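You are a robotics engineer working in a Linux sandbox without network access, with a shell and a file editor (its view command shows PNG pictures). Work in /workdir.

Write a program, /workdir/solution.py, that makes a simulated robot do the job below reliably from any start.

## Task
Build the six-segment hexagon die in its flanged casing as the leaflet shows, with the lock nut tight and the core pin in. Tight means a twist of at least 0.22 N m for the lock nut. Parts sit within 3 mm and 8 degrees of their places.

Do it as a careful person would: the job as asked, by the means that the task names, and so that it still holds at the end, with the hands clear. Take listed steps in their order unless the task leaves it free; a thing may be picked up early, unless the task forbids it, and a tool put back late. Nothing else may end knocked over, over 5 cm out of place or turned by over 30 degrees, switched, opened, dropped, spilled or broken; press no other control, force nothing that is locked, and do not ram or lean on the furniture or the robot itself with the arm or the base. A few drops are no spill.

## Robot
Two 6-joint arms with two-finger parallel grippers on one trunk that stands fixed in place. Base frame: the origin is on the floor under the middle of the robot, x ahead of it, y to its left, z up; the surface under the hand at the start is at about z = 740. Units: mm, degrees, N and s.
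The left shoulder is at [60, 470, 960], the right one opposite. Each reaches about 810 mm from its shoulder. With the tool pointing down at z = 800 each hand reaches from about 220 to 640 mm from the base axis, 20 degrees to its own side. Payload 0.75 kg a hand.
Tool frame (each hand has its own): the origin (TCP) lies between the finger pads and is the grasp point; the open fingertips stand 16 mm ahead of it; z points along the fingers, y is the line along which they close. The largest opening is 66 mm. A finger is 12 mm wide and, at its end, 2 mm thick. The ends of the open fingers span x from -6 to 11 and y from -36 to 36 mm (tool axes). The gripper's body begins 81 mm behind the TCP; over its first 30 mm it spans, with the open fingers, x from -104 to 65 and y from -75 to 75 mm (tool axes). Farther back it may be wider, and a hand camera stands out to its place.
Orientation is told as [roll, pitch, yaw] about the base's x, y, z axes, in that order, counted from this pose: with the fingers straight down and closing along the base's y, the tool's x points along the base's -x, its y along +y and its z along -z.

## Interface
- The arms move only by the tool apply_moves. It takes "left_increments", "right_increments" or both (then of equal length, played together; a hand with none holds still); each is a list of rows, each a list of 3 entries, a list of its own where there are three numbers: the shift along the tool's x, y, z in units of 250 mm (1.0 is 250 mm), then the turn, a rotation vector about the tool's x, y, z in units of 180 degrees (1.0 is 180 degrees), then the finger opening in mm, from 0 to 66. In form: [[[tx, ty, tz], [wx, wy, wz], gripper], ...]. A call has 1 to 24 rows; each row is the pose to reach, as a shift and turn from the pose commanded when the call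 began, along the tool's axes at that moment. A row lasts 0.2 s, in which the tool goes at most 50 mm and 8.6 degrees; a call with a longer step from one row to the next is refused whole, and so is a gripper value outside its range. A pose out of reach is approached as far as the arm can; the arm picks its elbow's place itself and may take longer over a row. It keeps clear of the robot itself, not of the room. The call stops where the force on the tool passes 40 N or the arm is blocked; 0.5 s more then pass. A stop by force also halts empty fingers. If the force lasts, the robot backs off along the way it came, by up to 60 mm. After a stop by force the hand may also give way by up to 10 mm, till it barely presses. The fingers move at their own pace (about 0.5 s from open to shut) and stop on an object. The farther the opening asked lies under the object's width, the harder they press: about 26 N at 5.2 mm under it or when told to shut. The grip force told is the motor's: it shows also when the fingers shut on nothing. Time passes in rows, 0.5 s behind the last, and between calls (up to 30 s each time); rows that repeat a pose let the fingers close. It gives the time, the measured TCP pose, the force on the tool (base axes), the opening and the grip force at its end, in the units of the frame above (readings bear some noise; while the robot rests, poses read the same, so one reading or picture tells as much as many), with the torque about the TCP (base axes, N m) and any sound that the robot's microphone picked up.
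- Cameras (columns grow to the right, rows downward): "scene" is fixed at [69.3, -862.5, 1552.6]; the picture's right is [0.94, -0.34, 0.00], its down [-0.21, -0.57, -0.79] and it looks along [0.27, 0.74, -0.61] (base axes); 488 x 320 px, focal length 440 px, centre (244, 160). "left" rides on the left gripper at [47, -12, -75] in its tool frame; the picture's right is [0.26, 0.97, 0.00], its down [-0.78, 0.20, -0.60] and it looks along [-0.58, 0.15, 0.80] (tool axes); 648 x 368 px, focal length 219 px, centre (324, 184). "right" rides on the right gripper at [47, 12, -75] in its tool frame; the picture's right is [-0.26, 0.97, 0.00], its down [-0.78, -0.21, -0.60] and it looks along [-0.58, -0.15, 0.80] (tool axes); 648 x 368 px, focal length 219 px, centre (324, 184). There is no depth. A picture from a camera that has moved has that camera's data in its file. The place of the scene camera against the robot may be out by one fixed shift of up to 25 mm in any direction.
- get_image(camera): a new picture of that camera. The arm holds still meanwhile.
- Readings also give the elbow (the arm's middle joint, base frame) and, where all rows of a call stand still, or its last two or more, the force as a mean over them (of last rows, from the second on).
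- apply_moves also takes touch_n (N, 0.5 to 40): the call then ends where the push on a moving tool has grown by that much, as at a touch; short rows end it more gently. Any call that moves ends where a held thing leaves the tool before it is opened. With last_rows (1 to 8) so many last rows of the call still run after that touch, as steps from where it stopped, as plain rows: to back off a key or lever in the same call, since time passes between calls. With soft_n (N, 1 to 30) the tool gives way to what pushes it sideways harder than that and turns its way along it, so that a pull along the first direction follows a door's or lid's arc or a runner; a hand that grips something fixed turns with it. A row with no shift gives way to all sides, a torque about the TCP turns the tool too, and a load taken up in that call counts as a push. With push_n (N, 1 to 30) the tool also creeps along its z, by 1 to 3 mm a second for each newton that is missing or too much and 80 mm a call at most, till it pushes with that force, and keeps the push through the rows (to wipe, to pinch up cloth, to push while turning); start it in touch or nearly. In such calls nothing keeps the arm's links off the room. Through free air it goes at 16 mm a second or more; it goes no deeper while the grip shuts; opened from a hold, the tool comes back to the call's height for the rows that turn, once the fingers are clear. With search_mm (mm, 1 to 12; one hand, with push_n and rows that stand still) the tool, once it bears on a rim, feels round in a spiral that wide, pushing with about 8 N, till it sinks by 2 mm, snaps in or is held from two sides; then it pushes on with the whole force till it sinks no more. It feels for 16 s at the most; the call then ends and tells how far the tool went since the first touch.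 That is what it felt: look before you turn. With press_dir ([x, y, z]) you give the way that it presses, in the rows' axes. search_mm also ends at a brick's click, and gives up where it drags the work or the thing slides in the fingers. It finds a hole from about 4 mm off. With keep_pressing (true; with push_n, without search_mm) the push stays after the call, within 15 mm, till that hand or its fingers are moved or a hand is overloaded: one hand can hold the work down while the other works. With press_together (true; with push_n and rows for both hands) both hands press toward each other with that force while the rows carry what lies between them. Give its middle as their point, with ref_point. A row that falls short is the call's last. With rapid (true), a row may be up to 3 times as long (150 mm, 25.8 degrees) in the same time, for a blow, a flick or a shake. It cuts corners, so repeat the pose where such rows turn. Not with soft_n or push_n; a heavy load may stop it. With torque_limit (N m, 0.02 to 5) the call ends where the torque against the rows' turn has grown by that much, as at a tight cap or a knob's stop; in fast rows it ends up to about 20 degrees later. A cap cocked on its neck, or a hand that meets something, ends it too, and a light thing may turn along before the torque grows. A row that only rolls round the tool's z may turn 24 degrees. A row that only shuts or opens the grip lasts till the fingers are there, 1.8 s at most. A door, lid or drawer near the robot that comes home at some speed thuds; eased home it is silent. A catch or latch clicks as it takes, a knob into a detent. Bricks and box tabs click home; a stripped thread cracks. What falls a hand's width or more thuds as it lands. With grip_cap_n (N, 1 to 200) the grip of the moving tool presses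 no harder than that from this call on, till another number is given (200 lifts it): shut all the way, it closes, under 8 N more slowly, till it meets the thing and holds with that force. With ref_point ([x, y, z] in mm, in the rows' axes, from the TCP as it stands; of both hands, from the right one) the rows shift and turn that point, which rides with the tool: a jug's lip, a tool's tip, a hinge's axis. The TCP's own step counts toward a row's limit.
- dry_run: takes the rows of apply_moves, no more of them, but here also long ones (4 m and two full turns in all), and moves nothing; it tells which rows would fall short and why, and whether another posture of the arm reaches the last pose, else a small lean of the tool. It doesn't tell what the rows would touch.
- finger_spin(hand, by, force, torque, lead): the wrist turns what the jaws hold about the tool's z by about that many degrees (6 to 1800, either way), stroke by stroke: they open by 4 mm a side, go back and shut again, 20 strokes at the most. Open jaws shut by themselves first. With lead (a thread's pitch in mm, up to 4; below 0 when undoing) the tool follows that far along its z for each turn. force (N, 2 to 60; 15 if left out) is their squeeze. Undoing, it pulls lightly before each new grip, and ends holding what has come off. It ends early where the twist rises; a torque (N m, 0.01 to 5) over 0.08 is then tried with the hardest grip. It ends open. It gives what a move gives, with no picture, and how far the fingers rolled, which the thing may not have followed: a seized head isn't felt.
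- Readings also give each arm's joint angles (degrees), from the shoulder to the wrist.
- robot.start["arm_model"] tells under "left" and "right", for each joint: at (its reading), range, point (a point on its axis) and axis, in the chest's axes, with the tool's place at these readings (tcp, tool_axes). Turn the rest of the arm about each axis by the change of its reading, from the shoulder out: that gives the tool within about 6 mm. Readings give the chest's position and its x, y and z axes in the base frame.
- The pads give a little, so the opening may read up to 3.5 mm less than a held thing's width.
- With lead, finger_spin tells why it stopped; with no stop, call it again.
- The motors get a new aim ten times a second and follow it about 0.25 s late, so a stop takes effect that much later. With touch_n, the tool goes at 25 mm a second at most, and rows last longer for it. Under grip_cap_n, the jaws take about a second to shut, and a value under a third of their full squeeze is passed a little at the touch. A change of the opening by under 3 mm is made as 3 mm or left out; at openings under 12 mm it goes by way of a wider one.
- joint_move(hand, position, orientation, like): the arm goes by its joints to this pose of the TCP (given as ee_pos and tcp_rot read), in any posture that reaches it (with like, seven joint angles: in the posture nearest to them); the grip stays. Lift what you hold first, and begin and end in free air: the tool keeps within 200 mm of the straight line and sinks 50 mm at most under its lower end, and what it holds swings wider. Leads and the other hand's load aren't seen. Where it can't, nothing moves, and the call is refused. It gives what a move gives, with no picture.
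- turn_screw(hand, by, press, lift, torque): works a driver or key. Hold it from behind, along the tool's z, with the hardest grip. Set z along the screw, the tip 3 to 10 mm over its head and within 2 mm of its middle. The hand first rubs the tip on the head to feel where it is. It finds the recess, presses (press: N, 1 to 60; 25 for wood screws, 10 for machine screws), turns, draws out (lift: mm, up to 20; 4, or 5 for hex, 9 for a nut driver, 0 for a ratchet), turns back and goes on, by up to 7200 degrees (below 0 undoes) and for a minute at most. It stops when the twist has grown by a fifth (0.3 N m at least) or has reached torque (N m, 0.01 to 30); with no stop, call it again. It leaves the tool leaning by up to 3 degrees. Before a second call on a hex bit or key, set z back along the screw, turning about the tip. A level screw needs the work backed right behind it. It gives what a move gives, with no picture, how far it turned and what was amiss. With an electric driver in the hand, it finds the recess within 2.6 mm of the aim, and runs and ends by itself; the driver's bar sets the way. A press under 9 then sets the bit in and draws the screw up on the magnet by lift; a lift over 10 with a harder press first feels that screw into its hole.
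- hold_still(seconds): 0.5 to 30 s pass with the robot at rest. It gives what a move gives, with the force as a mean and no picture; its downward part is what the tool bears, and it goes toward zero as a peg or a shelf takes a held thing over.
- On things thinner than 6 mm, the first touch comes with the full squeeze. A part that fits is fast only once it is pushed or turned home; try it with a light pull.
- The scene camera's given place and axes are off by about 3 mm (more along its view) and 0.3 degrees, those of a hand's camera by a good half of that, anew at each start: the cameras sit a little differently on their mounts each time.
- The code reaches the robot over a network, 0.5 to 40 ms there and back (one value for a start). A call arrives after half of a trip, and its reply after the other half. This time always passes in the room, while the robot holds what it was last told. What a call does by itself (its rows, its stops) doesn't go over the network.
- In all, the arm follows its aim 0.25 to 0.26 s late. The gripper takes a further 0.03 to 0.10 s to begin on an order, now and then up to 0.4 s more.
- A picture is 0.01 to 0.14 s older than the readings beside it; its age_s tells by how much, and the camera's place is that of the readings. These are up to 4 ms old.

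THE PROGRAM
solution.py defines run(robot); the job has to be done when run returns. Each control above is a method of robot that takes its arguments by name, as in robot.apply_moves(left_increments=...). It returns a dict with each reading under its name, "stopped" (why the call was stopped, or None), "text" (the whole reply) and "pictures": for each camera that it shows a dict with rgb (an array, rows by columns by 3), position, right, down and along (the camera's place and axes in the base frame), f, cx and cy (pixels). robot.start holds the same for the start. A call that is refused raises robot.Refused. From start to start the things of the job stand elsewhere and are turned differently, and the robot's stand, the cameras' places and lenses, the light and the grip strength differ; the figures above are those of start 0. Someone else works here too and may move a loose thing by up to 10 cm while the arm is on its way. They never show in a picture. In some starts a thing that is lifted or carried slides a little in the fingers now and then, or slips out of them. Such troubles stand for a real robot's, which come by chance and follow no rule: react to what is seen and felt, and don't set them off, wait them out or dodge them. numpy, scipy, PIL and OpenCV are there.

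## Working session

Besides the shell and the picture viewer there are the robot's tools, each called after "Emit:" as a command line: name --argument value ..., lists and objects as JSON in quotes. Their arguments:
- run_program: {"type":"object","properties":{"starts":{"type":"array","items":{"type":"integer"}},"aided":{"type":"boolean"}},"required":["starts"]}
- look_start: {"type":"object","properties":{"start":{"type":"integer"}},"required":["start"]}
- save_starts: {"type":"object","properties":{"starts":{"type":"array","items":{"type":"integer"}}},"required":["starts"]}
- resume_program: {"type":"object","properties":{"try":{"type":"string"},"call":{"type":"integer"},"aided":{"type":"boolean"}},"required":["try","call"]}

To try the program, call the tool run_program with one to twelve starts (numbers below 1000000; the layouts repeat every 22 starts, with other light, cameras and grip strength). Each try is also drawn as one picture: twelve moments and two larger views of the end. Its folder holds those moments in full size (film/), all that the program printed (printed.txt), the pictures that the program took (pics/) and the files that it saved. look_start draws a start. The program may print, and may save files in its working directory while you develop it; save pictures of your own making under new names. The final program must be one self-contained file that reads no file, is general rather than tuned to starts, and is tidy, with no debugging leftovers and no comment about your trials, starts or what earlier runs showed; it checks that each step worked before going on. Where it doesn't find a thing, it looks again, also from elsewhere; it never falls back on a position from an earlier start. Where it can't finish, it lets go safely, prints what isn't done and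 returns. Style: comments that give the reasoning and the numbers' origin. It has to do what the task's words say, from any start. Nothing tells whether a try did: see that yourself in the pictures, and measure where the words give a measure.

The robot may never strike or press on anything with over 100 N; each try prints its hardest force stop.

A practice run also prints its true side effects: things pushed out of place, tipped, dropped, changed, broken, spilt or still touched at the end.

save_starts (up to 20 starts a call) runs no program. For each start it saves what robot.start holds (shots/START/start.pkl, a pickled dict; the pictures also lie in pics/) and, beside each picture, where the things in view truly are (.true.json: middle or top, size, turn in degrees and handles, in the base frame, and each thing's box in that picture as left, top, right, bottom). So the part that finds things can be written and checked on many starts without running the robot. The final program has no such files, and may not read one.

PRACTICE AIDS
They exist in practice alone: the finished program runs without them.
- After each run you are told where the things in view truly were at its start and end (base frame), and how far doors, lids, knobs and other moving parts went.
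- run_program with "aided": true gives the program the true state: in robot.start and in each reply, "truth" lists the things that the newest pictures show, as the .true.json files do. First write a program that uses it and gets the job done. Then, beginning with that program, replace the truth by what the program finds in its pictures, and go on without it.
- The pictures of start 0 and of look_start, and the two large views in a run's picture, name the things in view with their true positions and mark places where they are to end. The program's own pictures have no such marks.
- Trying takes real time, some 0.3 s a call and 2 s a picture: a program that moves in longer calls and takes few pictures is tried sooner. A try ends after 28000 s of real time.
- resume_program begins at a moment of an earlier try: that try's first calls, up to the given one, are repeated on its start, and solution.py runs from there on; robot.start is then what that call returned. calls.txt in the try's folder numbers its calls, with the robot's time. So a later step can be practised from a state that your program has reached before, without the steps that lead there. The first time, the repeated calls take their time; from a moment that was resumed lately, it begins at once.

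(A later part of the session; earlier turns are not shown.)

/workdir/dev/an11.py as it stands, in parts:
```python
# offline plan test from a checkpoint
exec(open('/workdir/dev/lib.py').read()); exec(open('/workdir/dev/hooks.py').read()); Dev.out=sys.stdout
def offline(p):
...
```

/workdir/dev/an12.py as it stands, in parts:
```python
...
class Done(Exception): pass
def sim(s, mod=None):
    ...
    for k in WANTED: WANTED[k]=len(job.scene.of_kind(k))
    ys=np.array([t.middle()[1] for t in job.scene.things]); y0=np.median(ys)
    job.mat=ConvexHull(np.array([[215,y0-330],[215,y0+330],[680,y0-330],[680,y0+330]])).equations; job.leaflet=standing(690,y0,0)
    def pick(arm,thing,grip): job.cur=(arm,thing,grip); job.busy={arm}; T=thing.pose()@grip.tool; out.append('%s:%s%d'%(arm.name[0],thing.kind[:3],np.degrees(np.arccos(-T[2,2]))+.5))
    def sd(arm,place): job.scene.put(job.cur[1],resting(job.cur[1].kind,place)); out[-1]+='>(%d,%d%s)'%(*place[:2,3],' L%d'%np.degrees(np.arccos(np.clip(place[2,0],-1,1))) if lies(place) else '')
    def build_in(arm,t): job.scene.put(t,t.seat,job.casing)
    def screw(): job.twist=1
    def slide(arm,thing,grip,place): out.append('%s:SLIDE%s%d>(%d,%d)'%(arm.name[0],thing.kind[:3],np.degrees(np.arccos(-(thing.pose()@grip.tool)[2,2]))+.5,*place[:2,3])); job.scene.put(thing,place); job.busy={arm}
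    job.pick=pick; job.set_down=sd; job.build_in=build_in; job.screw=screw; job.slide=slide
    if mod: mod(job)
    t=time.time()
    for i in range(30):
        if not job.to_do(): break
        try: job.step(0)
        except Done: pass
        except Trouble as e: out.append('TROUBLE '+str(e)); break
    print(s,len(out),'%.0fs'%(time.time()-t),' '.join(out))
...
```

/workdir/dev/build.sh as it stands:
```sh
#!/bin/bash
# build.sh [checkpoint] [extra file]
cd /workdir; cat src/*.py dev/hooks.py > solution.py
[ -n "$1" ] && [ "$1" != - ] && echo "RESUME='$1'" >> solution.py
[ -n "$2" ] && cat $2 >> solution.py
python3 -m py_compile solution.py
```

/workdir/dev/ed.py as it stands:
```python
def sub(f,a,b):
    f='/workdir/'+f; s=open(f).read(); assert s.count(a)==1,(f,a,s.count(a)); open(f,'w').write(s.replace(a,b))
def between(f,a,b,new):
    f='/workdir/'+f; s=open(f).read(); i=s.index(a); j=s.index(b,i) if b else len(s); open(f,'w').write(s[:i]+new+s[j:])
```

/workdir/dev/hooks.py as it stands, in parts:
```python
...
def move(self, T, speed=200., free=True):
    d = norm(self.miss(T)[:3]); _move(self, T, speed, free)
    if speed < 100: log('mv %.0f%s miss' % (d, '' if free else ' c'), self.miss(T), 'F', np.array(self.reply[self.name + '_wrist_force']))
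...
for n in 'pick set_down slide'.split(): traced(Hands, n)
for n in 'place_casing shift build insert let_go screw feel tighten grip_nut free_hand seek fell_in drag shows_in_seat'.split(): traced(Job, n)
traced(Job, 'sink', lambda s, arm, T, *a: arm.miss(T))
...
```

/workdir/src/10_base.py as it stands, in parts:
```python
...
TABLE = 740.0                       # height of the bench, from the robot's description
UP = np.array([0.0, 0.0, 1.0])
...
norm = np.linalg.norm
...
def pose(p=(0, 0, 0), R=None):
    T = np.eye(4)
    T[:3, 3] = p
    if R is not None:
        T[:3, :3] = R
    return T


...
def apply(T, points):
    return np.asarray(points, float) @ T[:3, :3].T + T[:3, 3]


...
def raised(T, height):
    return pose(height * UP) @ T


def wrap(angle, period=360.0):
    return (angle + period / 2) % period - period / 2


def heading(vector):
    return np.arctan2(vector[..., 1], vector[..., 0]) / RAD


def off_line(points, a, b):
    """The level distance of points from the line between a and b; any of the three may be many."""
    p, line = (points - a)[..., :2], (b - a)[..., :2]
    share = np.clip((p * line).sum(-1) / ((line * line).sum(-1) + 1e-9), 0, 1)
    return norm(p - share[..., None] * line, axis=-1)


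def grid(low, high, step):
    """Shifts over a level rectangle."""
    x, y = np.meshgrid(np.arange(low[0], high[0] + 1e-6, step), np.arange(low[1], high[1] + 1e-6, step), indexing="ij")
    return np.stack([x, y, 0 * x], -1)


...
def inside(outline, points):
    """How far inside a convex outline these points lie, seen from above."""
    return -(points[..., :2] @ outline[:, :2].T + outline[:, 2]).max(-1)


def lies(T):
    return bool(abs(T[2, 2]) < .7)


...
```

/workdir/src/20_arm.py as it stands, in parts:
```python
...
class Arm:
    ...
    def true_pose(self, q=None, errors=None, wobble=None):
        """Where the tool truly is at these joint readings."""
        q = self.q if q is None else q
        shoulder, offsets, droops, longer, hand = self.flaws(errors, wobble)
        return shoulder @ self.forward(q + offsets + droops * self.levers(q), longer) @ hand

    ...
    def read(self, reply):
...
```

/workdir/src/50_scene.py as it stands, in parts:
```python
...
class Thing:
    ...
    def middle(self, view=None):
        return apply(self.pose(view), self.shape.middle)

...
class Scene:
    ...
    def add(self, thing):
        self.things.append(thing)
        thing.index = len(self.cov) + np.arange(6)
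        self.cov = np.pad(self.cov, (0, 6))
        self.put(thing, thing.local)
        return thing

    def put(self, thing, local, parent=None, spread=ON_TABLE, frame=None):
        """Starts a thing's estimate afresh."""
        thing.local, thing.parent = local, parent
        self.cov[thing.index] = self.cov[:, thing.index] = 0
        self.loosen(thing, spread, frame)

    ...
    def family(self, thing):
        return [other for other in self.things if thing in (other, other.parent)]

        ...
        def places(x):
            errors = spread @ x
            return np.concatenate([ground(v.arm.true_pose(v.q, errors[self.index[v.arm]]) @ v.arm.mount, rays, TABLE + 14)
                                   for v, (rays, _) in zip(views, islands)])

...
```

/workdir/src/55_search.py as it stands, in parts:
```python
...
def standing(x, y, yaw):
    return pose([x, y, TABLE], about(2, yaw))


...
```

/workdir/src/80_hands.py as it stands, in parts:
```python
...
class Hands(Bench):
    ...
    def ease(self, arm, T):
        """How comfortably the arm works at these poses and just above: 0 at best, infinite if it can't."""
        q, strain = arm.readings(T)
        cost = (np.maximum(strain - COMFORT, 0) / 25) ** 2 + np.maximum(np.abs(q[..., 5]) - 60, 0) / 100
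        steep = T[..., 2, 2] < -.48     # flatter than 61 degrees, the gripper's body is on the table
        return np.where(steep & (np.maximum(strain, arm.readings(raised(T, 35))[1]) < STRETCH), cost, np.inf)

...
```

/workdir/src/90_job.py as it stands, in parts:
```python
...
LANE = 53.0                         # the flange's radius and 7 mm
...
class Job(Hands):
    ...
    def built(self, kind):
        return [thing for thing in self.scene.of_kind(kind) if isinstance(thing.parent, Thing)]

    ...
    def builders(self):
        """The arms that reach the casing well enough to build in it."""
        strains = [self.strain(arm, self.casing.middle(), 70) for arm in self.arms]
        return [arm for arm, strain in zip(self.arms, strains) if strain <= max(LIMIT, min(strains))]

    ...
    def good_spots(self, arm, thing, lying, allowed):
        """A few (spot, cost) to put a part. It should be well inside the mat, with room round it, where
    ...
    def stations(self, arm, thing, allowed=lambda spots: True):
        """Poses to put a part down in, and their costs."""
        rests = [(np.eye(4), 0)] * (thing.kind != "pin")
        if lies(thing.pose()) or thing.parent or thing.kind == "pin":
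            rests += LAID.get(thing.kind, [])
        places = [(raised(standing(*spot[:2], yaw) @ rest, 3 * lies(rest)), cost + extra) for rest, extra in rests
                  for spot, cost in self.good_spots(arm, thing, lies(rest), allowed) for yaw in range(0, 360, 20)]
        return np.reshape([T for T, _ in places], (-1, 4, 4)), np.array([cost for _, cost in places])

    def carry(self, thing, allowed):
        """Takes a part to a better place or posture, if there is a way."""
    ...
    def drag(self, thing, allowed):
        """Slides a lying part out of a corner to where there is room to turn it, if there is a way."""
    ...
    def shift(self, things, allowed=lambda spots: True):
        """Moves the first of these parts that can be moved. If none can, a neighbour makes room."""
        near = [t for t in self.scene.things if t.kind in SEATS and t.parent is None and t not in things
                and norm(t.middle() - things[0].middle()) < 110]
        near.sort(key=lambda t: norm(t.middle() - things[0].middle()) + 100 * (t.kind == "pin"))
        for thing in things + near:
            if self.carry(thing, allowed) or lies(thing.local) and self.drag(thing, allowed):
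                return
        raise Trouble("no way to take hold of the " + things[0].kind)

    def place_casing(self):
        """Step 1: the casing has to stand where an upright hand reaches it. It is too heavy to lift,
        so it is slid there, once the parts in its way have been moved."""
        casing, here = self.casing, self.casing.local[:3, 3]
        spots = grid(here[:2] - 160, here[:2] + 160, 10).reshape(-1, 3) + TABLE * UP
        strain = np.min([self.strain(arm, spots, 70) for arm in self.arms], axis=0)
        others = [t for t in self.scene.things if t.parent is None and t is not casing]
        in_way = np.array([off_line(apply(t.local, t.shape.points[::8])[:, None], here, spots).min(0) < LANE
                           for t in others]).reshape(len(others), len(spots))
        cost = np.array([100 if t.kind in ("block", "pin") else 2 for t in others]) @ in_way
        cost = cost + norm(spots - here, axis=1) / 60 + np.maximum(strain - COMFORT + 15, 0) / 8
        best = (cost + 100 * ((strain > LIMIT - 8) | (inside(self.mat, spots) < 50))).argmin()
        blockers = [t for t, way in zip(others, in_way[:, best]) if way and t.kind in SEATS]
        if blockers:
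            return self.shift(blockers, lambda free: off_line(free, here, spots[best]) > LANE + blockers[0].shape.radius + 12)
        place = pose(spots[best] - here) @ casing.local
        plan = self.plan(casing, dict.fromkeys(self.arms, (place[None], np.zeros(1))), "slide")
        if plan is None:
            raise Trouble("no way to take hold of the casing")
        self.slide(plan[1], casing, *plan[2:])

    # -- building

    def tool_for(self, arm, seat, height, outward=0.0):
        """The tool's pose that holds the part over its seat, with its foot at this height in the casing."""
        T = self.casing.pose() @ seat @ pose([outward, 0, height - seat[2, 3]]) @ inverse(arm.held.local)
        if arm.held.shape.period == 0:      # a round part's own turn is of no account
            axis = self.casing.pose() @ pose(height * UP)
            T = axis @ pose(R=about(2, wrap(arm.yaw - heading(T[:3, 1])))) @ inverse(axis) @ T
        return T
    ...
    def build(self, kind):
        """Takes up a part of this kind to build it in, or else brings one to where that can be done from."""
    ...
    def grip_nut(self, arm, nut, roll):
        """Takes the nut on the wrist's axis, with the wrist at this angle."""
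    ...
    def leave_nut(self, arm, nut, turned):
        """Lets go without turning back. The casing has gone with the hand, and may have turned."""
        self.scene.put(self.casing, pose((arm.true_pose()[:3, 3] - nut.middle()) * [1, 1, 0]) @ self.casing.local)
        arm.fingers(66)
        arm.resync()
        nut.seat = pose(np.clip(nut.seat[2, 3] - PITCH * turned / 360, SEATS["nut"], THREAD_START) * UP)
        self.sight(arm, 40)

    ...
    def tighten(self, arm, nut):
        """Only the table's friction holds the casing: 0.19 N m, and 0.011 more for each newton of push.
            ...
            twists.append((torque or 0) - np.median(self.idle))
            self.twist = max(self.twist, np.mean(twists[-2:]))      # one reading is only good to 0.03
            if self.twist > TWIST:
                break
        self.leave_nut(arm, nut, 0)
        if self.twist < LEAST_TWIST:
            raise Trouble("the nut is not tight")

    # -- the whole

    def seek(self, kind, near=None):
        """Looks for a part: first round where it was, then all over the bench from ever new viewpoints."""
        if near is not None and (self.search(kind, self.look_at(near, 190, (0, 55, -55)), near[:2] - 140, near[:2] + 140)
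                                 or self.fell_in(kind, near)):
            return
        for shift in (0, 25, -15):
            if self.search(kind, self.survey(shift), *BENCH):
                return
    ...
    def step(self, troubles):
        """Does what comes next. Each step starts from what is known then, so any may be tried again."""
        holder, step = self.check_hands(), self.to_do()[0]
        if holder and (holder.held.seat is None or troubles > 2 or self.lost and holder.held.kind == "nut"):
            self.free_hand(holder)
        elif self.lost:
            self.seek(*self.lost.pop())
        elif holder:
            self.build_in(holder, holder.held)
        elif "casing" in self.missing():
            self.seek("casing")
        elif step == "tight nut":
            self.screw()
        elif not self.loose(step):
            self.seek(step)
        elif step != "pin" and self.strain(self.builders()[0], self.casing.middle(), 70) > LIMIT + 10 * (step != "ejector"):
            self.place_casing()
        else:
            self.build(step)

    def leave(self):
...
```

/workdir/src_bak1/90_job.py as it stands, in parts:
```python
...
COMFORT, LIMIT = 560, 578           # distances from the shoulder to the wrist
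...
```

```bash
cd /workdir && python3 - <<'E'
exec(open('dev/ed.py').read())
f='src/90_job.py'
between(f,"    def place_casing(self):","    # -- building",'''    def place_casing(self, for_both=False):
        """Step 1: the casing has to stand where an upright hand reaches it. It is too heavy to lift, so it is
        slid there, once the parts in its way have been moved. If the way is free, it may later be slid
        to where both hands reach it, so that parts need not be passed across. Tells if there was a way."""
        casing, here = self.casing, self.casing.local[:3, 3]
        spots = grid((270, -320), (560, 340), 10).reshape(-1, 3) + TABLE * UP
        strain = np.sort([self.strain(arm, spots, 70) for arm in self.arms], axis=0)[int(for_both)]
        cost = norm(spots - here, axis=1) / 60 + np.maximum(strain - COMFORT + 15, 0) / 8
        cost += 100 * ((strain > LIMIT - 8) | (inside(self.mat, spots) < 50))
        in_way = {}
        for thing in self.scene.things:
            if thing.parent is None and thing is not casing:
                rim = apply(thing.local, thing.shape.points[::8])[:, None]
                in_way[thing] = (off_line(rim, here, spots) < np.minimum(LANE, off_line(rim, here, here) - 1)).any(0)
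                cost += in_way[thing] * (100 if for_both or thing.kind in ("block", "pin") else 2)
                cost += np.maximum(LANE + 20 - off_line(rim, spots, spots).min(0), 0) / 20
        best = cost.argmin()
        blockers = [thing for thing in in_way if in_way[thing][best]]
        if cost[best] > 100:
            return False
        if blockers:
            return self.shift(blockers, lambda free: off_line(free, here, spots[best]) > LANE + blockers[0].shape.radius + 12)
        if self.built("nut"):
            self.slide_die(spots[best] - here)
            return True
        place = pose(spots[best] - here) @ casing.local
        plan = self.plan(casing, dict.fromkeys(self.arms, (place[None], np.zeros(1))), "slide")
        if plan:
            self.slide(plan[1], casing, *plan[2:])
        return bool(plan)

''')
sub(f,'''            if self.carry(thing, allowed) or lies(thing.local) and self.drag(thing, allowed):
                return
''','''            if self.carry(thing, allowed) or lies(thing.local) and self.drag(thing, allowed):
                return True
''')
sub(f,'''        if plan is None:
            return self.shift(things)
''','''        if plan is None:
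            others = [arm for arm in self.arms if arm not in self.builders()]
            across = any(self.strain(arm, t.middle()) < self.strain(self.builders()[0], t.middle()) for arm in others for t in things)
            return across and self.place_casing(for_both=True) or self.shift(things)
''')
sub(f,'''        elif step != "pin" and self.strain(self.builders()[0], self.casing.middle(), 70) > LIMIT + 10 * (step != "ejector"):
            self.place_casing()
        else:
            self.build(step)
''','''        elif self.strain(self.builders()[0], self.casing.middle(), 70) < LIMIT + 10 * (step != "ejector") or not self.place_casing():
            self.build(step)
''')
sub(f,'''    # -- the whole
''','''    def slide_die(self, shift):
        """With the nut on, the casing is slid by the nut. That may loosen it, so it is tightened anew."""
        nut, arm = self.built("nut")[0], self.builders()[0]
        self.grip_nut(arm, nut, 0)
        self.twist = 0.0
        try:
            arm.move(pose(shift + 2 * UP) @ arm.true_pose(), 30, free=False)
            arm.move(arm.true_pose(), 20, free=False)
        finally:
            self.leave_nut(arm, nut, 0)
        self.tighten(arm, nut)

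    # -- the whole
''')
sub(f,'''        places = [(raised(standing(*spot[:2], yaw) @ rest, 3 * lies(rest)), cost + extra) for rest, extra in rests
                  for spot, cost in self.good_spots(arm, thing, lies(rest), allowed) for yaw in range(0, 360, 20)]
        return np.reshape([T for T, _ in places], (-1, 4, 4)), np.array([cost for _, cost in places])
''','''        places, costs = [], []
        for rest, extra in rests:
            for spot, cost in self.good_spots(arm, thing, lies(rest), allowed):
                shoulder = min((builder.shoulder for builder in self.builders()), key=lambda point: norm(point - spot))
                for yaw in range(0, 360, 20):
                    # To be stood up, a part is taken from its top end, so that should face the arm.
                    askew = abs(wrap(yaw - heading(shoulder - spot), 360 if thing.kind == "pin" else 180))
                    places.append(raised(standing(*spot[:2], yaw) @ rest, 3 * lies(rest)))
                    costs.append(cost + extra + lies(rest) * askew / 40)
        return np.reshape(places, (-1, 4, 4)), np.array(costs)
''')
f='dev/an12.py'
sub(f,"    job.pick=pick;","    def slide_die(d): out.append('SLIDEDIE>(%d,%d)'%tuple((job.casing.middle()+d)[:2])); job.scene.put(job.casing,pose(d)@job.casing.local)\n    job.slide_die=slide_die; job.pick=pick;")
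sub('dev/hooks.py',"place_casing shift","place_casing slide_die shift")
E
cat > dev/all12.sh <<'E'
export OMP_NUM_THREADS=1; cd /workdir; (timeout 500 python3 dev/an12.py 0 1 2 3 4 5 6 7 8 9 10 2>&1 | cut -c1-330 | tail -30) > /tmp/a.txt & (timeout 500 python3 dev/an12.py 11 12 13 14 15 16 17 18 19 20 21 2>&1 | cut -c1-330 | tail -30) > /tmp/b.txt; wait; cat /tmp/a.txt /tmp/b.txt
E
bash dev/all12.sh
```

```text
0 12 1s r:SLIDEcas0>(270,-20) l:eje20 l:seg0 l:seg0 r:seg0 l:seg10 l:seg0 l:seg30>(468,112) l:seg0 l:rin0 r:nut0 r:pin10
1 12 1s r:eje0 r:seg0 r:SLIDEcas0>(280,-20) l:seg0 l:seg0 l:seg0 l:seg0 r:seg30>(552,-296) r:seg0 r:rin0 l:nut0 r:pin0
2 12 1s l:SLIDEcas15>(480,120) r:eje0>(336,4) l:eje0 l:seg0 l:seg0 l:seg0 l:seg0 l:SLIDEcas0>(320,0) r:seg10 r:rin10 r:nut0 r:pin30
3 12 1s l:SLIDEcas0>(280,20) r:eje0 l:seg0 l:seg0 l:seg0 l:seg0 l:seg5 l:seg20>(540,220) l:seg0 r:rin0 l:nut0 r:pin20
4 13 1s l:eje0 l:seg0 l:seg10 l:seg10 l:SLIDEcas0>(300,10) r:seg5 r:seg15>(444,-92) r:seg0 l:seg25>(456,100) l:seg0 l:rin0 r:nut0 r:pin35
5 14 1s l:SLIDEcas0>(510,180) r:eje50>(324,4) l:eje0 l:seg0 l:seg0 l:seg0 l:seg0 l:seg0 l:seg10 l:SLIDEcas0>(320,0) r:rin30>(456,-104) r:rin0 r:nut0 r:pin30
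6 15 2s l:SLIDEcas25>(460,110) r:eje0>(285,23 L180) r:eje30>(300,52) l:eje0 l:seg0 l:seg0 l:seg10 l:seg10 l:SLIDEcas0>(320,0) r:seg0 l:seg45>(468,112) l:seg0 r:rin0 r:nut0 r:pin5
7 15 1s r:eje20 r:seg0 r:SLIDEcas0>(280,-20) l:seg0 r:seg35>(432,-80) r:seg0 l:seg25>(468,112) l:seg0 r:seg25>(492,-140) r:seg0 l:seg40>(504,160) l:seg0 l:rin5 r:nut0 r:pin0
8 13 1s l:SLIDEcas15>(480,140) r:eje0>(276,40) l:eje0 l:seg0 l:seg0 l:seg0 l:seg0 l:seg5 l:SLIDEcas0>(320,0) r:seg0 l:rin5 r:nut0 r:pin10
9 13 1s l:eje60>(528,196) l:eje0 l:seg0 l:seg0 l:seg0 l:seg10 l:SLIDEcas0>(300,10) r:seg0 r:seg0 r:rin0 r:nut20>(456,-104) r:nut0 r:pin15
10 14 1s l:SLIDEcas0>(320,0) r:eje40>(480,-128) r:eje0 l:seg0 l:seg0 l:seg5 l:seg5 l:seg35>(444,88) l:seg0 l:seg25>(528,196) l:seg0 l:rin0 r:nut0 r:pin45
11 12 1s l:eje0 l:seg0 l:seg0 l:seg0 l:seg0 l:SLIDEcas0>(320,0) r:seg0 r:seg20>(540,-224) r:seg0 r:rin0 r:nut0 r:pin5
12 15 1s l:SLIDEcas0>(450,100) l:SLIDEcas0>(300,10) r:eje0 r:seg0 l:seg0 r:seg5 r:seg20>(456,-104) r:seg0 r:seg35>(492,-152) r:seg0 r:seg30>(516,-176) r:seg0 r:rin0 r:nut0 r:pin0
13 12 1s r:eje10 r:seg0 r:seg0 r:seg0 r:seg10 r:SLIDEcas0>(320,0) l:seg0 l:seg0 r:rin0 r:nut20>(480,-128) r:nut0 r:pin0
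14 12 1s r:SLIDEcas0>(340,0) l:eje20 l:seg0 l:seg0 l:seg0 l:seg0 l:seg10 l:seg25>(468,112) l:seg0 l:rin0 r:nut0 r:pin35
15 12 1s r:eje0>(312,16) l:eje0 l:seg0 l:seg0 l:seg0 l:seg0 l:seg0 l:seg5 l:rin0 l:SLIDEcas0>(300,10) r:nut0 r:pin20
16 13 1s l:eje20 l:seg0 l:seg0 l:seg0 l:seg0 l:SLIDEcas0>(300,10) r:seg0 l:seg20>(552,244) l:seg0 r:rin0 l:nut35>(444,88) l:nut0 r:pin0
17 15 2s l:SLIDEcas5>(530,210) r:eje25>(288,-20) l:eje0 l:seg0 l:seg0 l:seg0 l:seg0 r:seg10>(336,4) l:seg0 r:seg0>(312,-8) l:seg0 l:rin0 l:nut20>(456,100) l:nut0 l:pin40
18 13 1s l:eje15 l:seg0 l:seg0 l:seg0 l:seg0 l:seg0 l:seg0 l:rin25>(480,124) l:rin0 l:SLIDEcas0>(280,20) l:nut10>(408,52) l:nut0 r:pin0
19 14 1s r:eje5 r:seg10 r:SLIDEcas0>(320,0) l:seg0 l:seg5 l:seg25>(420,64) l:seg0 l:seg25>(468,112) l:seg0 r:seg20>(504,-320) r:seg0 l:rin0 r:nut0 r:pin0
20 12 1s r:eje0 r:seg0 r:seg0 r:seg0 r:seg5 r:SLIDEcas0>(280,-20) l:seg0 l:seg0 l:rin0 l:nut30>(456,100) l:nut0 r:pin0
21 11 0s r:eje0 r:SLIDEcas0>(270,-20) l:seg0 l:seg0 l:seg0 l:seg0 l:seg0 l:seg10 l:rin0 r:nut0 r:pin10
```

```bash
cd /workdir && python3 - <<'E'
exec(open('dev/ed.py').read())
sub('src/80_hands.py',"""        steep = T[..., 2, 2] < -.48 ""","""        wrist = T[..., :2, 3] - arm.links[2] * T[..., :2, 2]
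        cost = cost + np.maximum(260 - norm(wrist, axis=-1), 0) / 20        # the trunk is near
        steep = T[..., 2, 2] < -.48 """)
sub('src/90_job.py',"spots = grid((270, -320), (560, 340), 10)","spots = grid((290, -320), (560, 340), 10)")
E
python3 -m pyflakes --version; python3 -m pylint --version; cat src/*.py > /tmp/s.py; python3 - <<'E'
# poor man's undefined-name / attribute check
import ast,builtins,re
src=open('/tmp/s.py').read(); t=ast.parse(src)
defined=set(dir(builtins))
for n in ast.walk(t):
    if isinstance(n,(ast.FunctionDef,ast.ClassDef)): defined.add(n.name)
    elif isinstance(n,ast.Name) and isinstance(n.ctx,ast.Store): defined.add(n.id)
    elif isinstance(n,ast.arg): defined.add(n.arg)
    elif isinstance(n,ast.alias): defined.add(n.asname or n.name)
    elif isinstance(n,ast.ExceptHandler) and n.name: defined.add(n.name)
print({n.id for n in ast.walk(t) if isinstance(n,ast.Name) and n.id not in defined})
attrs={n.attr for n in ast.walk(t) if isinstance(n,ast.Attribute) and isinstance(n.ctx,ast.Store)}|{n.name for n in ast.walk(t) if isinstance(n,ast.FunctionDef)}
import numpy as np
print(sorted({n.attr for n in ast.walk(t) if isinstance(n,ast.Attribute) and n.attr not in attrs and not (isinstance(n.value,ast.Name) and n.value.id in('np','cv2')) and not hasattr(np.ndarray,n.attr)}))
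print('unused',[n.name for n in ast.walk(t) if isinstance(n,ast.FunctionDef) and len(re.findall(r'\b'+n.name+r'\b',src))<2])
E
export OMP_NUM_THREADS=1; (python3 dev/an13.py 0 6 2>&1 | cut -c1-400 | tail) & (python3 dev/an13.py 11 3 2>&1 | cut -c1-400| tail); wait
```

```text
set()
['Refused', 'append', 'apply_moves', 'as_euler', 'as_matrix', 'as_rotvec', 'default_rng', 'discard', 'equations', 'from_euler', 'from_matrix', 'from_rotvec', 'fromkeys', 'get', 'get_image', 'inv', 'items', 'join', 'joint_move', 'lru_cache', 'norm', 'normal', 'pop', 'remove', 'start', 'x']
unused []
11 52s first 10 32s [n0.80 s0.86 e0.78 r0.80 s0.77 s0.79 c0.71 s0.82 s0.84 p0.64] | seg+0.68   sup 0.62 0.79 leaf (626,52) -3
3 44s first 10 27s [r0.77 n0.65 s0.76 s0.75 s0.81 e0.65 c0.69 s0.78 p0.68 s0.79] | seg+0.65   sup 0.65 0.76 leaf (690,120) 10
  File "/workdir/src/70_bench.py", line 164, in take_stock
    self.inspect(views, self.scene.add(Thing(kind, T)))
    ~~~~~~~~~~~~^^^^^^^^^^^^^^^^^^^^^^^^^^^^^^^^^^^^^^^
  File "/workdir/dev/an13.py", line 17, in inspect
    msgs.append('%s%s%s%.2f%s'%(thing.kind[:3],'L'*lies(thing.local),'+' if ok else '!(%d,%d)'%tuple(m[:2]),job.scene.support(v,thing),'c'*(len(looks)>n)))
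                                                                                                            ~~~~~~~~~~~~~~~~~^^^^^^^^^
  File "/workdir/src/50_scene.py", line 111, in support
    pixels, normals, length = map(np.concatenate, zip(*edges))
    ^^^^^^^^^^^^^^^^^^^^^^^
ValueError: not enough values to unpack (expected 3, got 0)
python3.13: No module named pyflakes
python3.13: No module named pylint
```

```bash
cd /workdir && python3 - <<'E'
exec(open('dev/ed.py').read())
sub('src/50_scene.py',"return [other for other in self.things if thing in (other, other.parent)]","return [thing] + [other for other in self.things if other.parent is thing]")
E
export OMP_NUM_THREADS=1; (python3 dev/an13.py 0  2>&1 | cut -c1-400 | tail) & (python3 dev/an13.py 6 2>&1 | cut -c1-400| tail); wait; dev/build.sh -
```

```text
0 22s first 11 22s [r0.78 s0.78 s0.77 e0.69 s0.75 s0.78 s0.70 s0.73 n0.83 p0.67 c0.68] |   sup 0.67 0.76 leaf (618,-4) -2
6 71s first 10 43s [n0.80 s0.79 s0.78 s0.81 s0.77 s0.69 r0.80 p0.67 s0.79 c0.67] | ejeL+0.77c   sup 0.63 0.78 leaf (638,12) -3
```

Emit:
run_program --starts '[0,2,6,13,20,21]' --aided true

```text
start 0: the program ran to its end; ended at 1457 s after 830 calls; force stops 0; side effects: none; picture: runs/021_start0/film.png
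truly, at the start (base frame, mm): flanged casing middle [333.0, -122.0, 757.0], turned 169.0 degrees; hex ejector middle [540.0, 58.0, 759.0], turned 121.0 degrees; carbide segment middle [384.0, -45.0, 754.0], turned 35.0 degrees; carbide segment middle [460.0, 226.0, 754.0], turned -21.0 degrees; carbide segment middle [518.0, 276.0, 754.0], turned 130.0 degrees; carbide segment middle [551.0, 22.0, 754.0], turned 65.0 degrees; carbide segment middle [336.0, -6.0, 754.0], turned -152.0 degrees; carbide segment middle [453.0, 38.0, 754.0], turned 98.0 degrees; clamp ring middle [400.0, 194.0, 748.0], turned -173.0 degrees; core pin middle [556.0, -133.0, 779.0], turned -100.0 degrees; lock nut middle [428.0, -212.0, 755.0], turned 102.0 degrees; pin block middle [559.0, -112.0, 753.0], turned -100.0 degrees; blue piercing punch middle [510.0, 421.0, 779.0], turned -90.0 degrees; keeper disc middle [390.0, 475.0, 748.0], turned -75.0 degrees; thumb nut middle [285.0, 500.0, 748.0], turned -90.0 degrees; punch stand middle [510.0, 465.0, 752.0], turned -90.0 degrees
truly, at the end (base frame, mm): flanged casing middle [320.0, -7.0, 757.0], turned 139.0 degrees; hex ejector middle [320.0, -8.0, 767.0], turned 81.0 degrees; carbide segment middle [330.0, -16.0, 776.0], turned -40.0 degrees; carbide segment middle [311.0, 1.0, 776.0], turned 141.0 degrees; carbide segment middle [322.0, 5.0, 776.0], turned 81.0 degrees; carbide segment middle [309.0, -12.0, 776.0], turned -159.0 degrees; carbide segment middle [332.0, -3.0, 776.0], turned 20.0 degrees; carbide segment middle [318.0, -20.0, 776.0], turned -100.0 degrees; clamp ring middle [321.0, -7.0, 782.0], turned 141.0 degrees; lock nut middle [320.0, -7.0, 781.0], turned -6.0 degrees; thumb nut middle [285.0, 500.0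, 748.0], turned -90.0 degrees; keeper disc middle [390.0, 475.0, 748.0], turned -75.0 degrees; blue piercing punch middle [510.0, 421.0, 779.0], turned -90.0 degrees; yellow hexagon punch middle [510.0, 465.0, 778.0], turned -90.0 degrees; red upsetting punch middle [510.0, 509.0, 779.0], turned -90.0 degrees; punch stand middle [510.0, 465.0, 752.0], turned -90.0 degrees
Trouble: the ejector does not go in
Trouble: the ejector does not go in
Trouble: the ejector does not go in
Trouble: the ejector does not go in
Trouble: the right arm's move ended early (stopped in row 6 (right hand): the held thing left the tool; the commanded pose is now the measured one)
Trouble: the right arm's move ended early (stopped in row 5 (right hand): the held thing left the tool; the commanded pose is now the measured one)
Trouble: out of the left arm's reach
The die is built; the nut bore 0.32 N m.
calls 830 real 1772 cpu 72 {'joint': (19, 10), 'apply': (662, 1509), 'get_i': (149, 119)}

start 2: the program ran to its end; ended at 1928 s after 925 calls; force stops 0; side effects: none; picture: runs/021_start2/film.png
truly, at the start (base frame, mm): flanged casing middle [509.0, 43.0, 757.0], turned -76.0 degrees; hex ejector middle [467.0, -167.0, 759.0], turned -66.0 degrees; carbide segment middle [353.0, 124.0, 754.0], turned 9.0 degrees; carbide segment middle [454.0, 192.0, 754.0], turned 100.0 degrees; carbide segment middle [429.0, 82.0, 754.0], turned -157.0 degrees; carbide segment middle [530.0, 163.0, 754.0], turned 133.0 degrees; carbide segment middle [434.0, -11.0, 754.0], turned 137.0 degrees; clamp ring middle [603.0, -162.0, 748.0], turned 72.0 degrees; core pin middle [611.0, -87.0, 779.0], turned -91.0 degrees; lock nut middle [470.0, -108.0, 755.0], turned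 -1.0 degrees; blue piercing punch middle [560.0, 471.0, 779.0], turned -90.0 degrees; pin block middle [611.0, -66.0, 753.0], turned -91.0 degrees; yellow hexagon punch middle [560.0, 515.0, 778.0], turned -90.0 degrees; keeper disc middle [440.0, 525.0, 748.0], turned -75.0 degrees; thumb nut middle [335.0, 550.0, 748.0], turned -90.0 degrees; punch stand middle [560.0, 515.0, 752.0], turned -90.0 degrees
truly, at the end (base frame, mm): flanged casing middle [476.0, 121.0, 757.0], turned -76.0 degrees; hex ejector middle [486.0, 119.0, 775.0], turned -16.0 degrees; carbide segment middle [353.0, 124.0, 754.0], turned 9.0 degrees; carbide segment middle [454.0, 192.0, 754.0], turned 100.0 degrees; carbide segment middle [429.0, 82.0, 754.0], turned -157.0 degrees; carbide segment middle [642.0, 87.0, 754.0], turned 148.0 degrees; carbide segment middle [530.0, 163.0, 754.0], turned 133.0 degrees; carbide segment middle [434.0, -11.0, 754.0], turned 137.0 degrees; clamp ring middle [603.0, -162.0, 748.0], turned 72.0 degrees; core pin middle [611.0, -87.0, 779.0], turned -91.0 degrees; lock nut middle [470.0, -108.0, 755.0], turned -1.0 degrees; thumb nut middle [335.0, 550.0, 748.0], turned -90.0 degrees; keeper disc middle [440.0, 525.0, 748.0], turned -75.0 degrees; blue piercing punch middle [560.0, 471.0, 779.0], turned -90.0 degrees; yellow hexagon punch middle [560.0, 515.0, 778.0], turned -90.0 degrees; red upsetting punch middle [560.0, 559.0, 779.0], turned -90.0 degrees
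Trouble: the ejector does not go in
Trouble: the casing is not where it was
Trouble: the left arm's move ended early (stopped in row 12 (left hand): the held thing left the tool; the commanded pose is now the measured one)
Trouble: can't find the ejector
Trouble: can't find the ejector
Trouble: can't find the ejector
Trouble: can't find the ejector
Not done: ejector, segment, ring, nut, tight nut, pin
calls 925 real 2168 cpu 473 {'joint': (4, 2), 'apply': (647, 1393), 'get_i': (274, 225)}

start 6: the program ran to its end; ended at 1307 s after 774 calls; force stops 0; side effects: none; picture: runs/021_start6/film.png
truly, at the start (base frame, mm): flanged casing middle [518.0, 20.0, 757.0], turned -167.0 degrees; hex ejector middle [365.0, -138.0, 747.0], turned -37.0 degrees; carbide segment middle [326.0, -163.0, 754.0], turned 144.0 degrees; carbide segment middle [596.0, 5.0, 754.0], turned 25.0 degrees; carbide segment middle [440.0, 28.0, 754.0], turned -91.0 degrees; carbide segment middle [377.0, 42.0, 754.0], turned -31.0 degrees; carbide segment middle [324.0, -17.0, 754.0], turned 127.0 degrees; carbide segment middle [271.0, -88.0, 754.0], turned -128.0 degrees; clamp ring middle [382.0, -91.0, 748.0], turned -67.0 degrees; core pin middle [537.0, -162.0, 779.0], turned -53.0 degrees; lock nut middle [395.0, -209.0, 755.0], turned 95.0 degrees; pin block middle [525.0, -145.0, 753.0], turned -53.0 degrees
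truly, at the end (base frame, mm): flanged casing middle [331.0, 11.0, 757.0], turned -164.0 degrees; hex ejector middle [331.0, 11.0, 767.0], turned -104.0 degrees; carbide segment middle [322.0, 20.0, 776.0], turned 136.0 degrees; carbide segment middle [487.0, 119.0, 754.0], turned 50.0 degrees; carbide segment middle [343.0, 14.0, 776.0], turned 17.0 degrees; clamp ring middle [382.0, -91.0, 748.0], turned -67.0 degrees; core pin middle [537.0, -162.0, 779.0], turned -53.0 degrees; lock nut middle [395.0, -209.0, 755.0], turned 95.0 degrees; keeper disc middle [390.0, 425.0, 748.0], turned -75.0 degrees; cassette base middle [415.0, 580.0, 769.0], turned -90.0 degrees; blue piercing punch middle [510.0, 371.0, 779.0], turned -90.0 degrees; punch stand middle [510.0, 415.0, 752.0], turned -90.0 degrees
Trouble: the left arm's move ended early (stopped in row 6 (left hand): the held thing left the tool; the commanded pose is now the measured one)
Trouble: the right arm's move ended early (stopped in row 5 (right hand): the held thing left the tool; the commanded pose is now the measured one)
Trouble: the segment is not where it was
Trouble: the fingers did not get round the segment
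Trouble: the fingers did not get round the segment
Trouble: the fingers did not get round the segment
Trouble: the fingers did not get round the segment
Trouble: the fingers did not get round the segment
Trouble: the fingers did not get round the segment
Trouble: the fingers did not get round the segment
Trouble: the fingers did not get round the segment
Trouble: the fingers did not get round the segment
Trouble: the fingers did not get round the segment
Trouble: the fingers did not get round the segment
Not done: segment, ring, nut, tight nut, pin
calls 774 real 1372 cpu 115 {'joint': (11, 6), 'apply': (630, 1064), 'get_i': (133, 115)}

start 13: the program ran to its end; ended at 893 s after 517 calls; force stops 0; side effects: none; picture: runs/021_start13/film.png
truly, at the start (base frame, mm): flanged casing middle [376.0, -107.0, 757.0], turned 31.0 degrees; hex ejector middle [343.0, 50.0, 759.0], turned -62.0 degrees; carbide segment middle [467.0, -48.0, 754.0], turned -179.0 degrees; carbide segment middle [317.0, -197.0, 754.0], turned 94.0 degrees; carbide segment middle [339.0, 133.0, 754.0], turned 113.0 degrees; carbide segment middle [422.0, 79.0, 754.0], turned 97.0 degrees; carbide segment middle [565.0, -210.0, 754.0], turned -16.0 degrees; carbide segment middle [266.0, 49.0, 754.0], turned 83.0 degrees; clamp ring middle [419.0, -296.0, 748.0], turned 64.0 degrees; core pin middle [497.0, -279.0, 779.0], turned -95.0 degrees; lock nut middle [570.0, -82.0, 755.0], turned 84.0 degrees; pin block middle [499.0, -258.0, 753.0], turned -95.0 degrees; blue piercing punch middle [510.0, 321.0, 779.0], turned -90.0 degrees; keeper disc middle [390.0, 375.0, 748.0], turned -75.0 degrees; yellow hexagon punch middle [510.0, 365.0, 778.0], turned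 -90.0 degrees; thumb nut middle [285.0, 400.0, 748.0], turned -90.0 degrees
truly, at the end (base frame, mm): flanged casing middle [330.0, 5.0, 757.0], turned 9.0 degrees; hex ejector middle [330.0, 5.0, 767.0], turned -111.0 degrees; carbide segment middle [317.0, 3.0, 776.0], turned -172.0 degrees; carbide segment middle [334.0, 16.0, 776.0], turned 69.0 degrees; carbide segment middle [325.0, -7.0, 776.0], turned -111.0 degrees; carbide segment middle [338.0, -5.0, 776.0], turned -51.0 degrees; carbide segment middle [342.0, 7.0, 776.0], turned 8.0 degrees; carbide segment middle [322.0, 15.0, 776.0], turned 129.0 degrees; core pin middle [330.0, 5.0, 781.0], turned -116.0 degrees; lock nut middle [330.0, 5.0, 781.0], turned -55.0 degrees; thumb nut middle [285.0, 400.0, 748.0], turned -90.0 degrees; keeper disc middle [390.0, 375.0, 748.0], turned -75.0 degrees; red upsetting punch middle [510.0, 409.0, 779.0], turned -90.0 degrees; yellow hexagon punch middle [510.0, 365.0, 778.0], turned -90.0 degrees; blue piercing punch middle [510.0, 321.0, 779.0], turned -90.0 degrees; punch stand middle [510.0, 365.0, 752.0], turned -90.0 degrees
Trouble: the right arm's move ended early (stopped in row 7 (right hand): the held thing left the tool; the commanded pose is now the measured one)
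Trouble: the right arm's move ended early (stopped in row 7 (right hand): the held thing left the tool; the commanded pose is now the measured one)
Trouble: the nut is not where it was
The die is built; the nut bore 0.36 N m.
calls 517 real 1066 cpu 67 {'joint': (18, 10), 'apply': (407, 833), 'get_i': (92, 75)}

start 20: the program ran to its end; ended at 848 s after 492 calls; force stops 0; side effects: none; picture: runs/021_start20/film.png
truly, at the start (base frame, mm): flanged casing middle [308.0, -172.0, 757.0], turned -98.0 degrees; hex ejector middle [399.0, -67.0, 759.0], turned -76.0 degrees; carbide segment middle [443.0, -111.0, 754.0], turned -149.0 degrees; carbide segment middle [513.0, -102.0, 754.0], turned 136.0 degrees; carbide segment middle [426.0, 264.0, 754.0], turned 18.0 degrees; carbide segment middle [493.0, -188.0, 754.0], turned 134.0 degrees; carbide segment middle [472.0, 93.0, 754.0], turned -81.0 degrees; carbide segment middle [385.0, -22.0, 754.0], turned -147.0 degrees; clamp ring middle [400.0, 60.0, 748.0], turned 129.0 degrees; core pin middle [581.0, -256.0, 779.0], turned -97.0 degrees; lock nut middle [538.0, 8.0, 755.0], turned -110.0 degrees; pin block middle [584.0, -235.0, 753.0], turned -97.0 degrees; blue piercing punch middle [560.0, 371.0, 779.0], turned -90.0 degrees; keeper disc middle [440.0, 425.0, 748.0], turned -75.0 degrees; thumb nut middle [335.0, 450.0, 748.0], turned -90.0 degrees
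truly, at the end (base frame, mm): flanged casing middle [335.0, -19.0, 757.0], turned -115.0 degrees; hex ejector middle [335.0, -20.0, 767.0], turned -55.0 degrees; carbide segment middle [322.0, -21.0, 776.0], turned -175.0 degrees; carbide segment middle [348.0, -19.0, 776.0], turned 5.0 degrees; carbide segment middle [342.0, -30.0, 776.0], turned -55.0 degrees; carbide segment middle [340.0, -8.0, 776.0], turned 65.0 degrees; carbide segment middle [329.0, -31.0, 776.0], turned -115.0 degrees; carbide segment middle [328.0, -9.0, 776.0], turned 125.0 degrees; lock nut middle [335.0, -19.0, 781.0], turned -50.0 degrees; thumb nut middle [335.0, 450.0, 748.0], turned -90.0 degrees; keeper disc middle [440.0, 425.0, 748.0], turned -75.0 degrees; cassette base middle [465.0, 580.0, 769.0], turned -90.0 degrees; yellow hexagon punch middle [560.0, 415.0, 778.0], turned -90.0 degrees; blue piercing punch middle [560.0, 371.0, 779.0], turned -90.0 degrees; red upsetting punch middle [560.0, 459.0, 779.0], turned -90.0 degrees; punch stand middle [560.0, 415.0, 752.0], turned -90.0 degrees
The die is built; the nut bore 0.25 N m.
calls 492 real 1036 cpu 70 {'joint': (16, 11), 'apply': (396, 816), 'get_i': (80, 65)}

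start 21: the program ran to its end; ended at 1001 s after 578 calls; force stops 0; side effects: none; picture: runs/021_start21/film.png
truly, at the start (base frame, mm): flanged casing middle [316.0, -193.0, 757.0], turned -117.0 degrees; hex ejector middle [282.0, -105.0, 759.0], turned 0.0 degrees; carbide segment middle [531.0, 87.0, 754.0], turned 55.0 degrees; carbide segment middle [480.0, 293.0, 754.0], turned -67.0 degrees; carbide segment middle [393.0, 111.0, 754.0], turned -35.0 degrees; carbide segment middle [410.0, 159.0, 754.0], turned 59.0 degrees; carbide segment middle [453.0, 244.0, 754.0], turned -85.0 degrees; carbide segment middle [413.0, 272.0, 754.0], turned 29.0 degrees; clamp ring middle [353.0, 9.0, 748.0], turned 83.0 degrees; core pin middle [562.0, -160.0, 779.0], turned -66.0 degrees; lock nut middle [427.0, -154.0, 755.0], turned 59.0 degrees; pin block middle [553.0, -141.0, 753.0], turned -66.0 degrees; blue piercing punch middle [510.0, 421.0, 779.0], turned -90.0 degrees
truly, at the end (base frame, mm): flanged casing middle [319.0, -186.0, 757.0], turned -135.0 degrees; hex ejector middle [319.0, -186.0, 767.0], turned -15.0 degrees; carbide segment middle [328.0, -177.0, 776.0], turned 45.0 degrees; carbide segment middle [331.0, -190.0, 776.0], turned -15.0 degrees; carbide segment middle [316.0, -174.0, 776.0], turned 105.0 degrees; carbide segment middle [307.0, -182.0, 776.0], turned 165.0 degrees; carbide segment middle [310.0, -195.0, 776.0], turned -135.0 degrees; carbide segment middle [322.0, -198.0, 776.0], turned -75.0 degrees; clamp ring middle [319.0, -186.0, 782.0], turned 45.0 degrees; core pin middle [319.0, -186.0, 781.0], turned -42.0 degrees; lock nut middle [319.0, -186.0, 781.0], turned 92.0 degrees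; blue piercing punch middle [510.0, 421.0, 779.0], turned -90.0 degrees; yellow hexagon punch middle [510.0, 465.0, 778.0], turned -90.0 degrees; red upsetting punch middle [510.0, 509.0, 779.0], turned -90.0 degrees; punch stand middle [510.0, 465.0, 752.0], turned -90.0 degrees
Trouble: the nut is not where it was
The die is built; the nut bore 0.32 N m.
calls 578 real 1124 cpu 76 {'joint': (14, 8), 'apply': (467, 879), 'get_i': (97, 78)}
```

View /workdir/runs/021_start0/film.png

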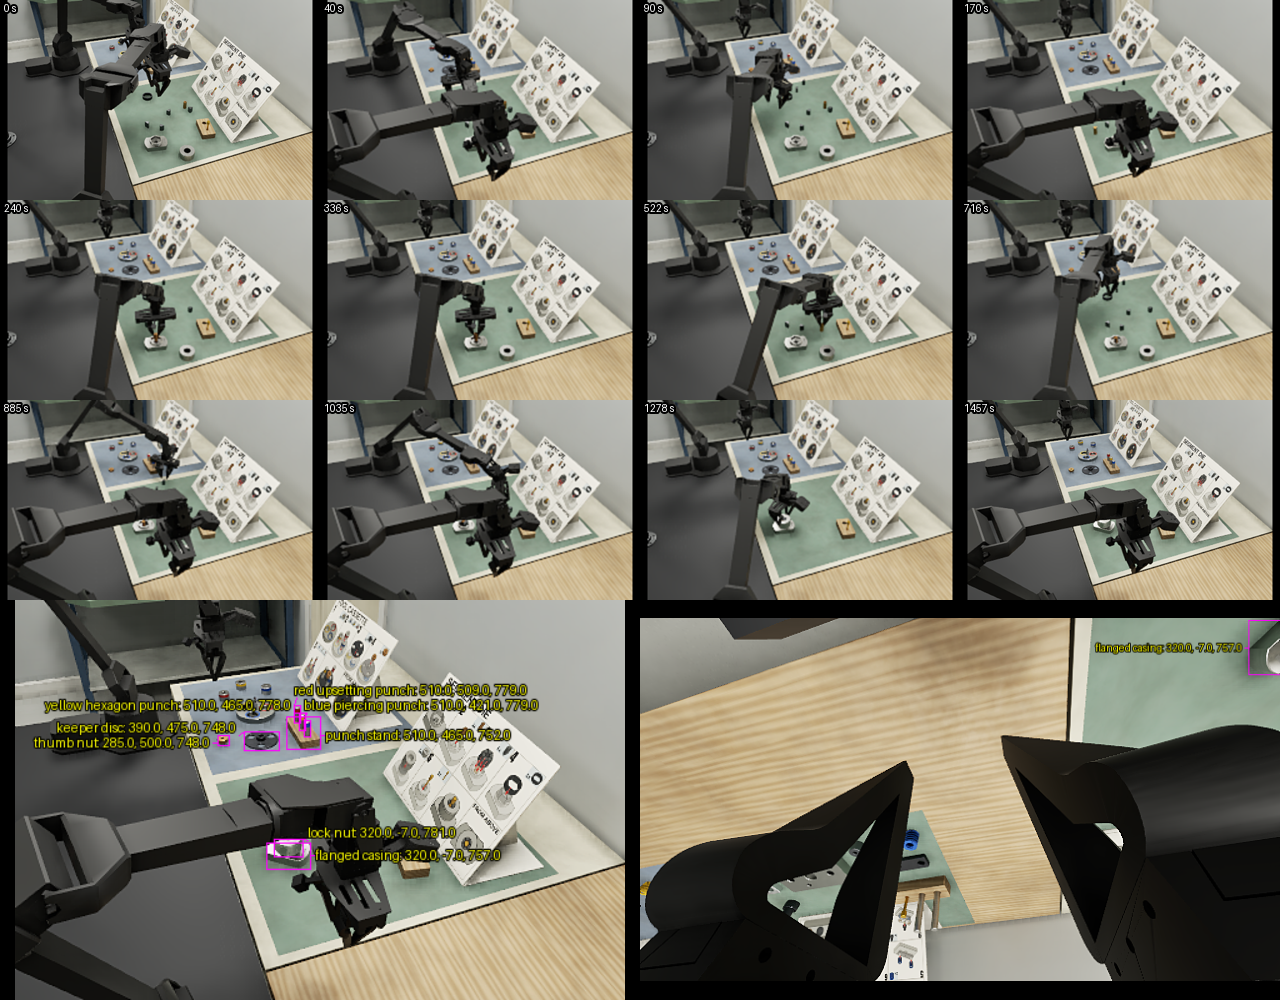

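```bash
cd /workdir; ls runs/021_start0 | grep -v -E "^(v|cp)[0-9]"; grep -n -E "TROUBLE|SLIP|> (build|pick|shift|place_c|slide|seek|free_h|fell)" runs/021_start0/log.txt | sed -e 's/  */ /g' | cut -d: -f2- | cut -c1-130 | head -70
```

```text
calls.txt
film
film.png
log.txt
pics
printed.txt
solution.py
survey.pkl
 58 94s > build ejector
 58 94s > place_casing
 58 94s > shift (ejector@[533.1 55.2 759.0])
 58 94s > pick left ejector@[533.1 55.2 759.0] grip(lean 20 w 13)
 83 164s > build ejector
 83 164s > pick right ejector@[263.3 -33.4 759.0] grip(lean 0 w 13)
 141 278s TROUBLE the ejector does not go in
 141 278s TROUBLE the ejector does not go in
 141 278s > free_hand right
 152 292s > build ejector
 152 292s > pick right ejector@[ 433.2 -127.4 759.0] grip(lean 0 w 13)
 209 399s TROUBLE the ejector does not go in
 209 399s TROUBLE the ejector does not go in
 209 399s > free_hand right
 220 413s > build ejector
 220 413s > pick right ejector@[ 433.3 -126.7 759.0] grip(lean 0 w 13)
 275 518s TROUBLE the ejector does not go in
 275 518s TROUBLE the ejector does not go in
 275 518s > free_hand right
 286 532s > build ejector
 286 532s > pick right ejector@[ 432.7 -127.1 759.0] grip(lean 0 w 13)
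 339 633s TROUBLE the ejector does not go in
 339 633s TROUBLE the ejector does not go in
 339 633s > free_hand right
 350 647s > build ejector
 350 647s > pick right ejector@[ 432.8 -126.9 759.0] grip(lean 0 w 13)
 376 682s > build segment
 376 682s > pick right segment@[325.8 -9.7 754.0] grip(lean 0 w 12)
 389 702s SLIP at (array([323.7, -6.5, 803.4]), 'segment') [272.5, 424.2, 995.3] [330.7, 2.3, 836.6]
 390 702s TROUBLE the right arm's move ended early (stopped in row 6 (right hand): the held thing left the tool; the commanded pos
 390 702s TROUBLE the right arm's move ended early (stopped in row 6 (right hand): the held thing left the tool; the commanded pos
 392 705s > seek segment [326.3 -9.4 740.0]
 401 720s > build segment
 401 720s > pick right segment@[374.9 -49.0 753.7] grip(lean 0 w 12)
 429 762s > build segment
 429 762s > pick right segment@[329.0 -8.4 754.0] grip(lean 0 w 12)
 440 778s SLIP at (array([326.6, -4.1, 779.6]), 'segment') [272.5, 424.2, 995.3] [333.3, 4.2, 802.2]
 441 779s TROUBLE the right arm's move ended early (stopped in row 5 (right hand): the held thing left the tool; the commanded pos
 441 779s TROUBLE the right arm's move ended early (stopped in row 5 (right hand): the held thing left the tool; the commanded pos
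 443 781s > seek segment [330.1 -7.2 740.0]
 453 798s > build segment
 453 798s > pick right segment@[328.3 -9.5 754.0] grip(lean 0 w 12)
 482 844s > build segment
 482 844s > place_casing
 482 844s > slide right casing@[ 322.7 -127.3 757.7] grip(lean 0 w 50) [300.0 -10.0 740.0] y169
 497 869s > build segment
 497 869s > pick left segment@[511.6 277.5 754.0] grip(lean 0 w 12)
 528 920s > build segment
 528 920s > pick left segment@[452.8 226.5 754.0] grip(lean 0 w 12)
 558 969s > build segment
 558 969s > pick left segment@[445.2 35.6 753.9] grip(lean 5 w 12)
 593 1029s > build segment
 593 1029s > shift (segment@[544.7 18.8 753.9])
 593 1029s > pick left segment@[544.7 18.8 753.9] grip(lean 30 w 12)
 607 1051s TROUBLE out of the left arm's reach
 607 1051s TROUBLE out of the left arm's reach
 607 1051s TROUBLE out of the left arm's reach
 607 1051s > free_hand left
 618 1067s > build segment
 618 1067s > pick left segment@[458.4 98.8 754.0] grip(lean 0 w 12)
 647 1112s > build ring
 647 1112s > pick left ring@[391.2 194.6 748.0] grip(lean 0 w 49)
 687 1181s > build nut
 687 1181s > pick right nut@[ 418.3 -218.7 755.0] grip(lean 0 w 58)
 790 1384s > build pin
 790 1384s > pick right pin@[ 548.5 -138.2 779.0] grip(lean 10 w 12)
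```

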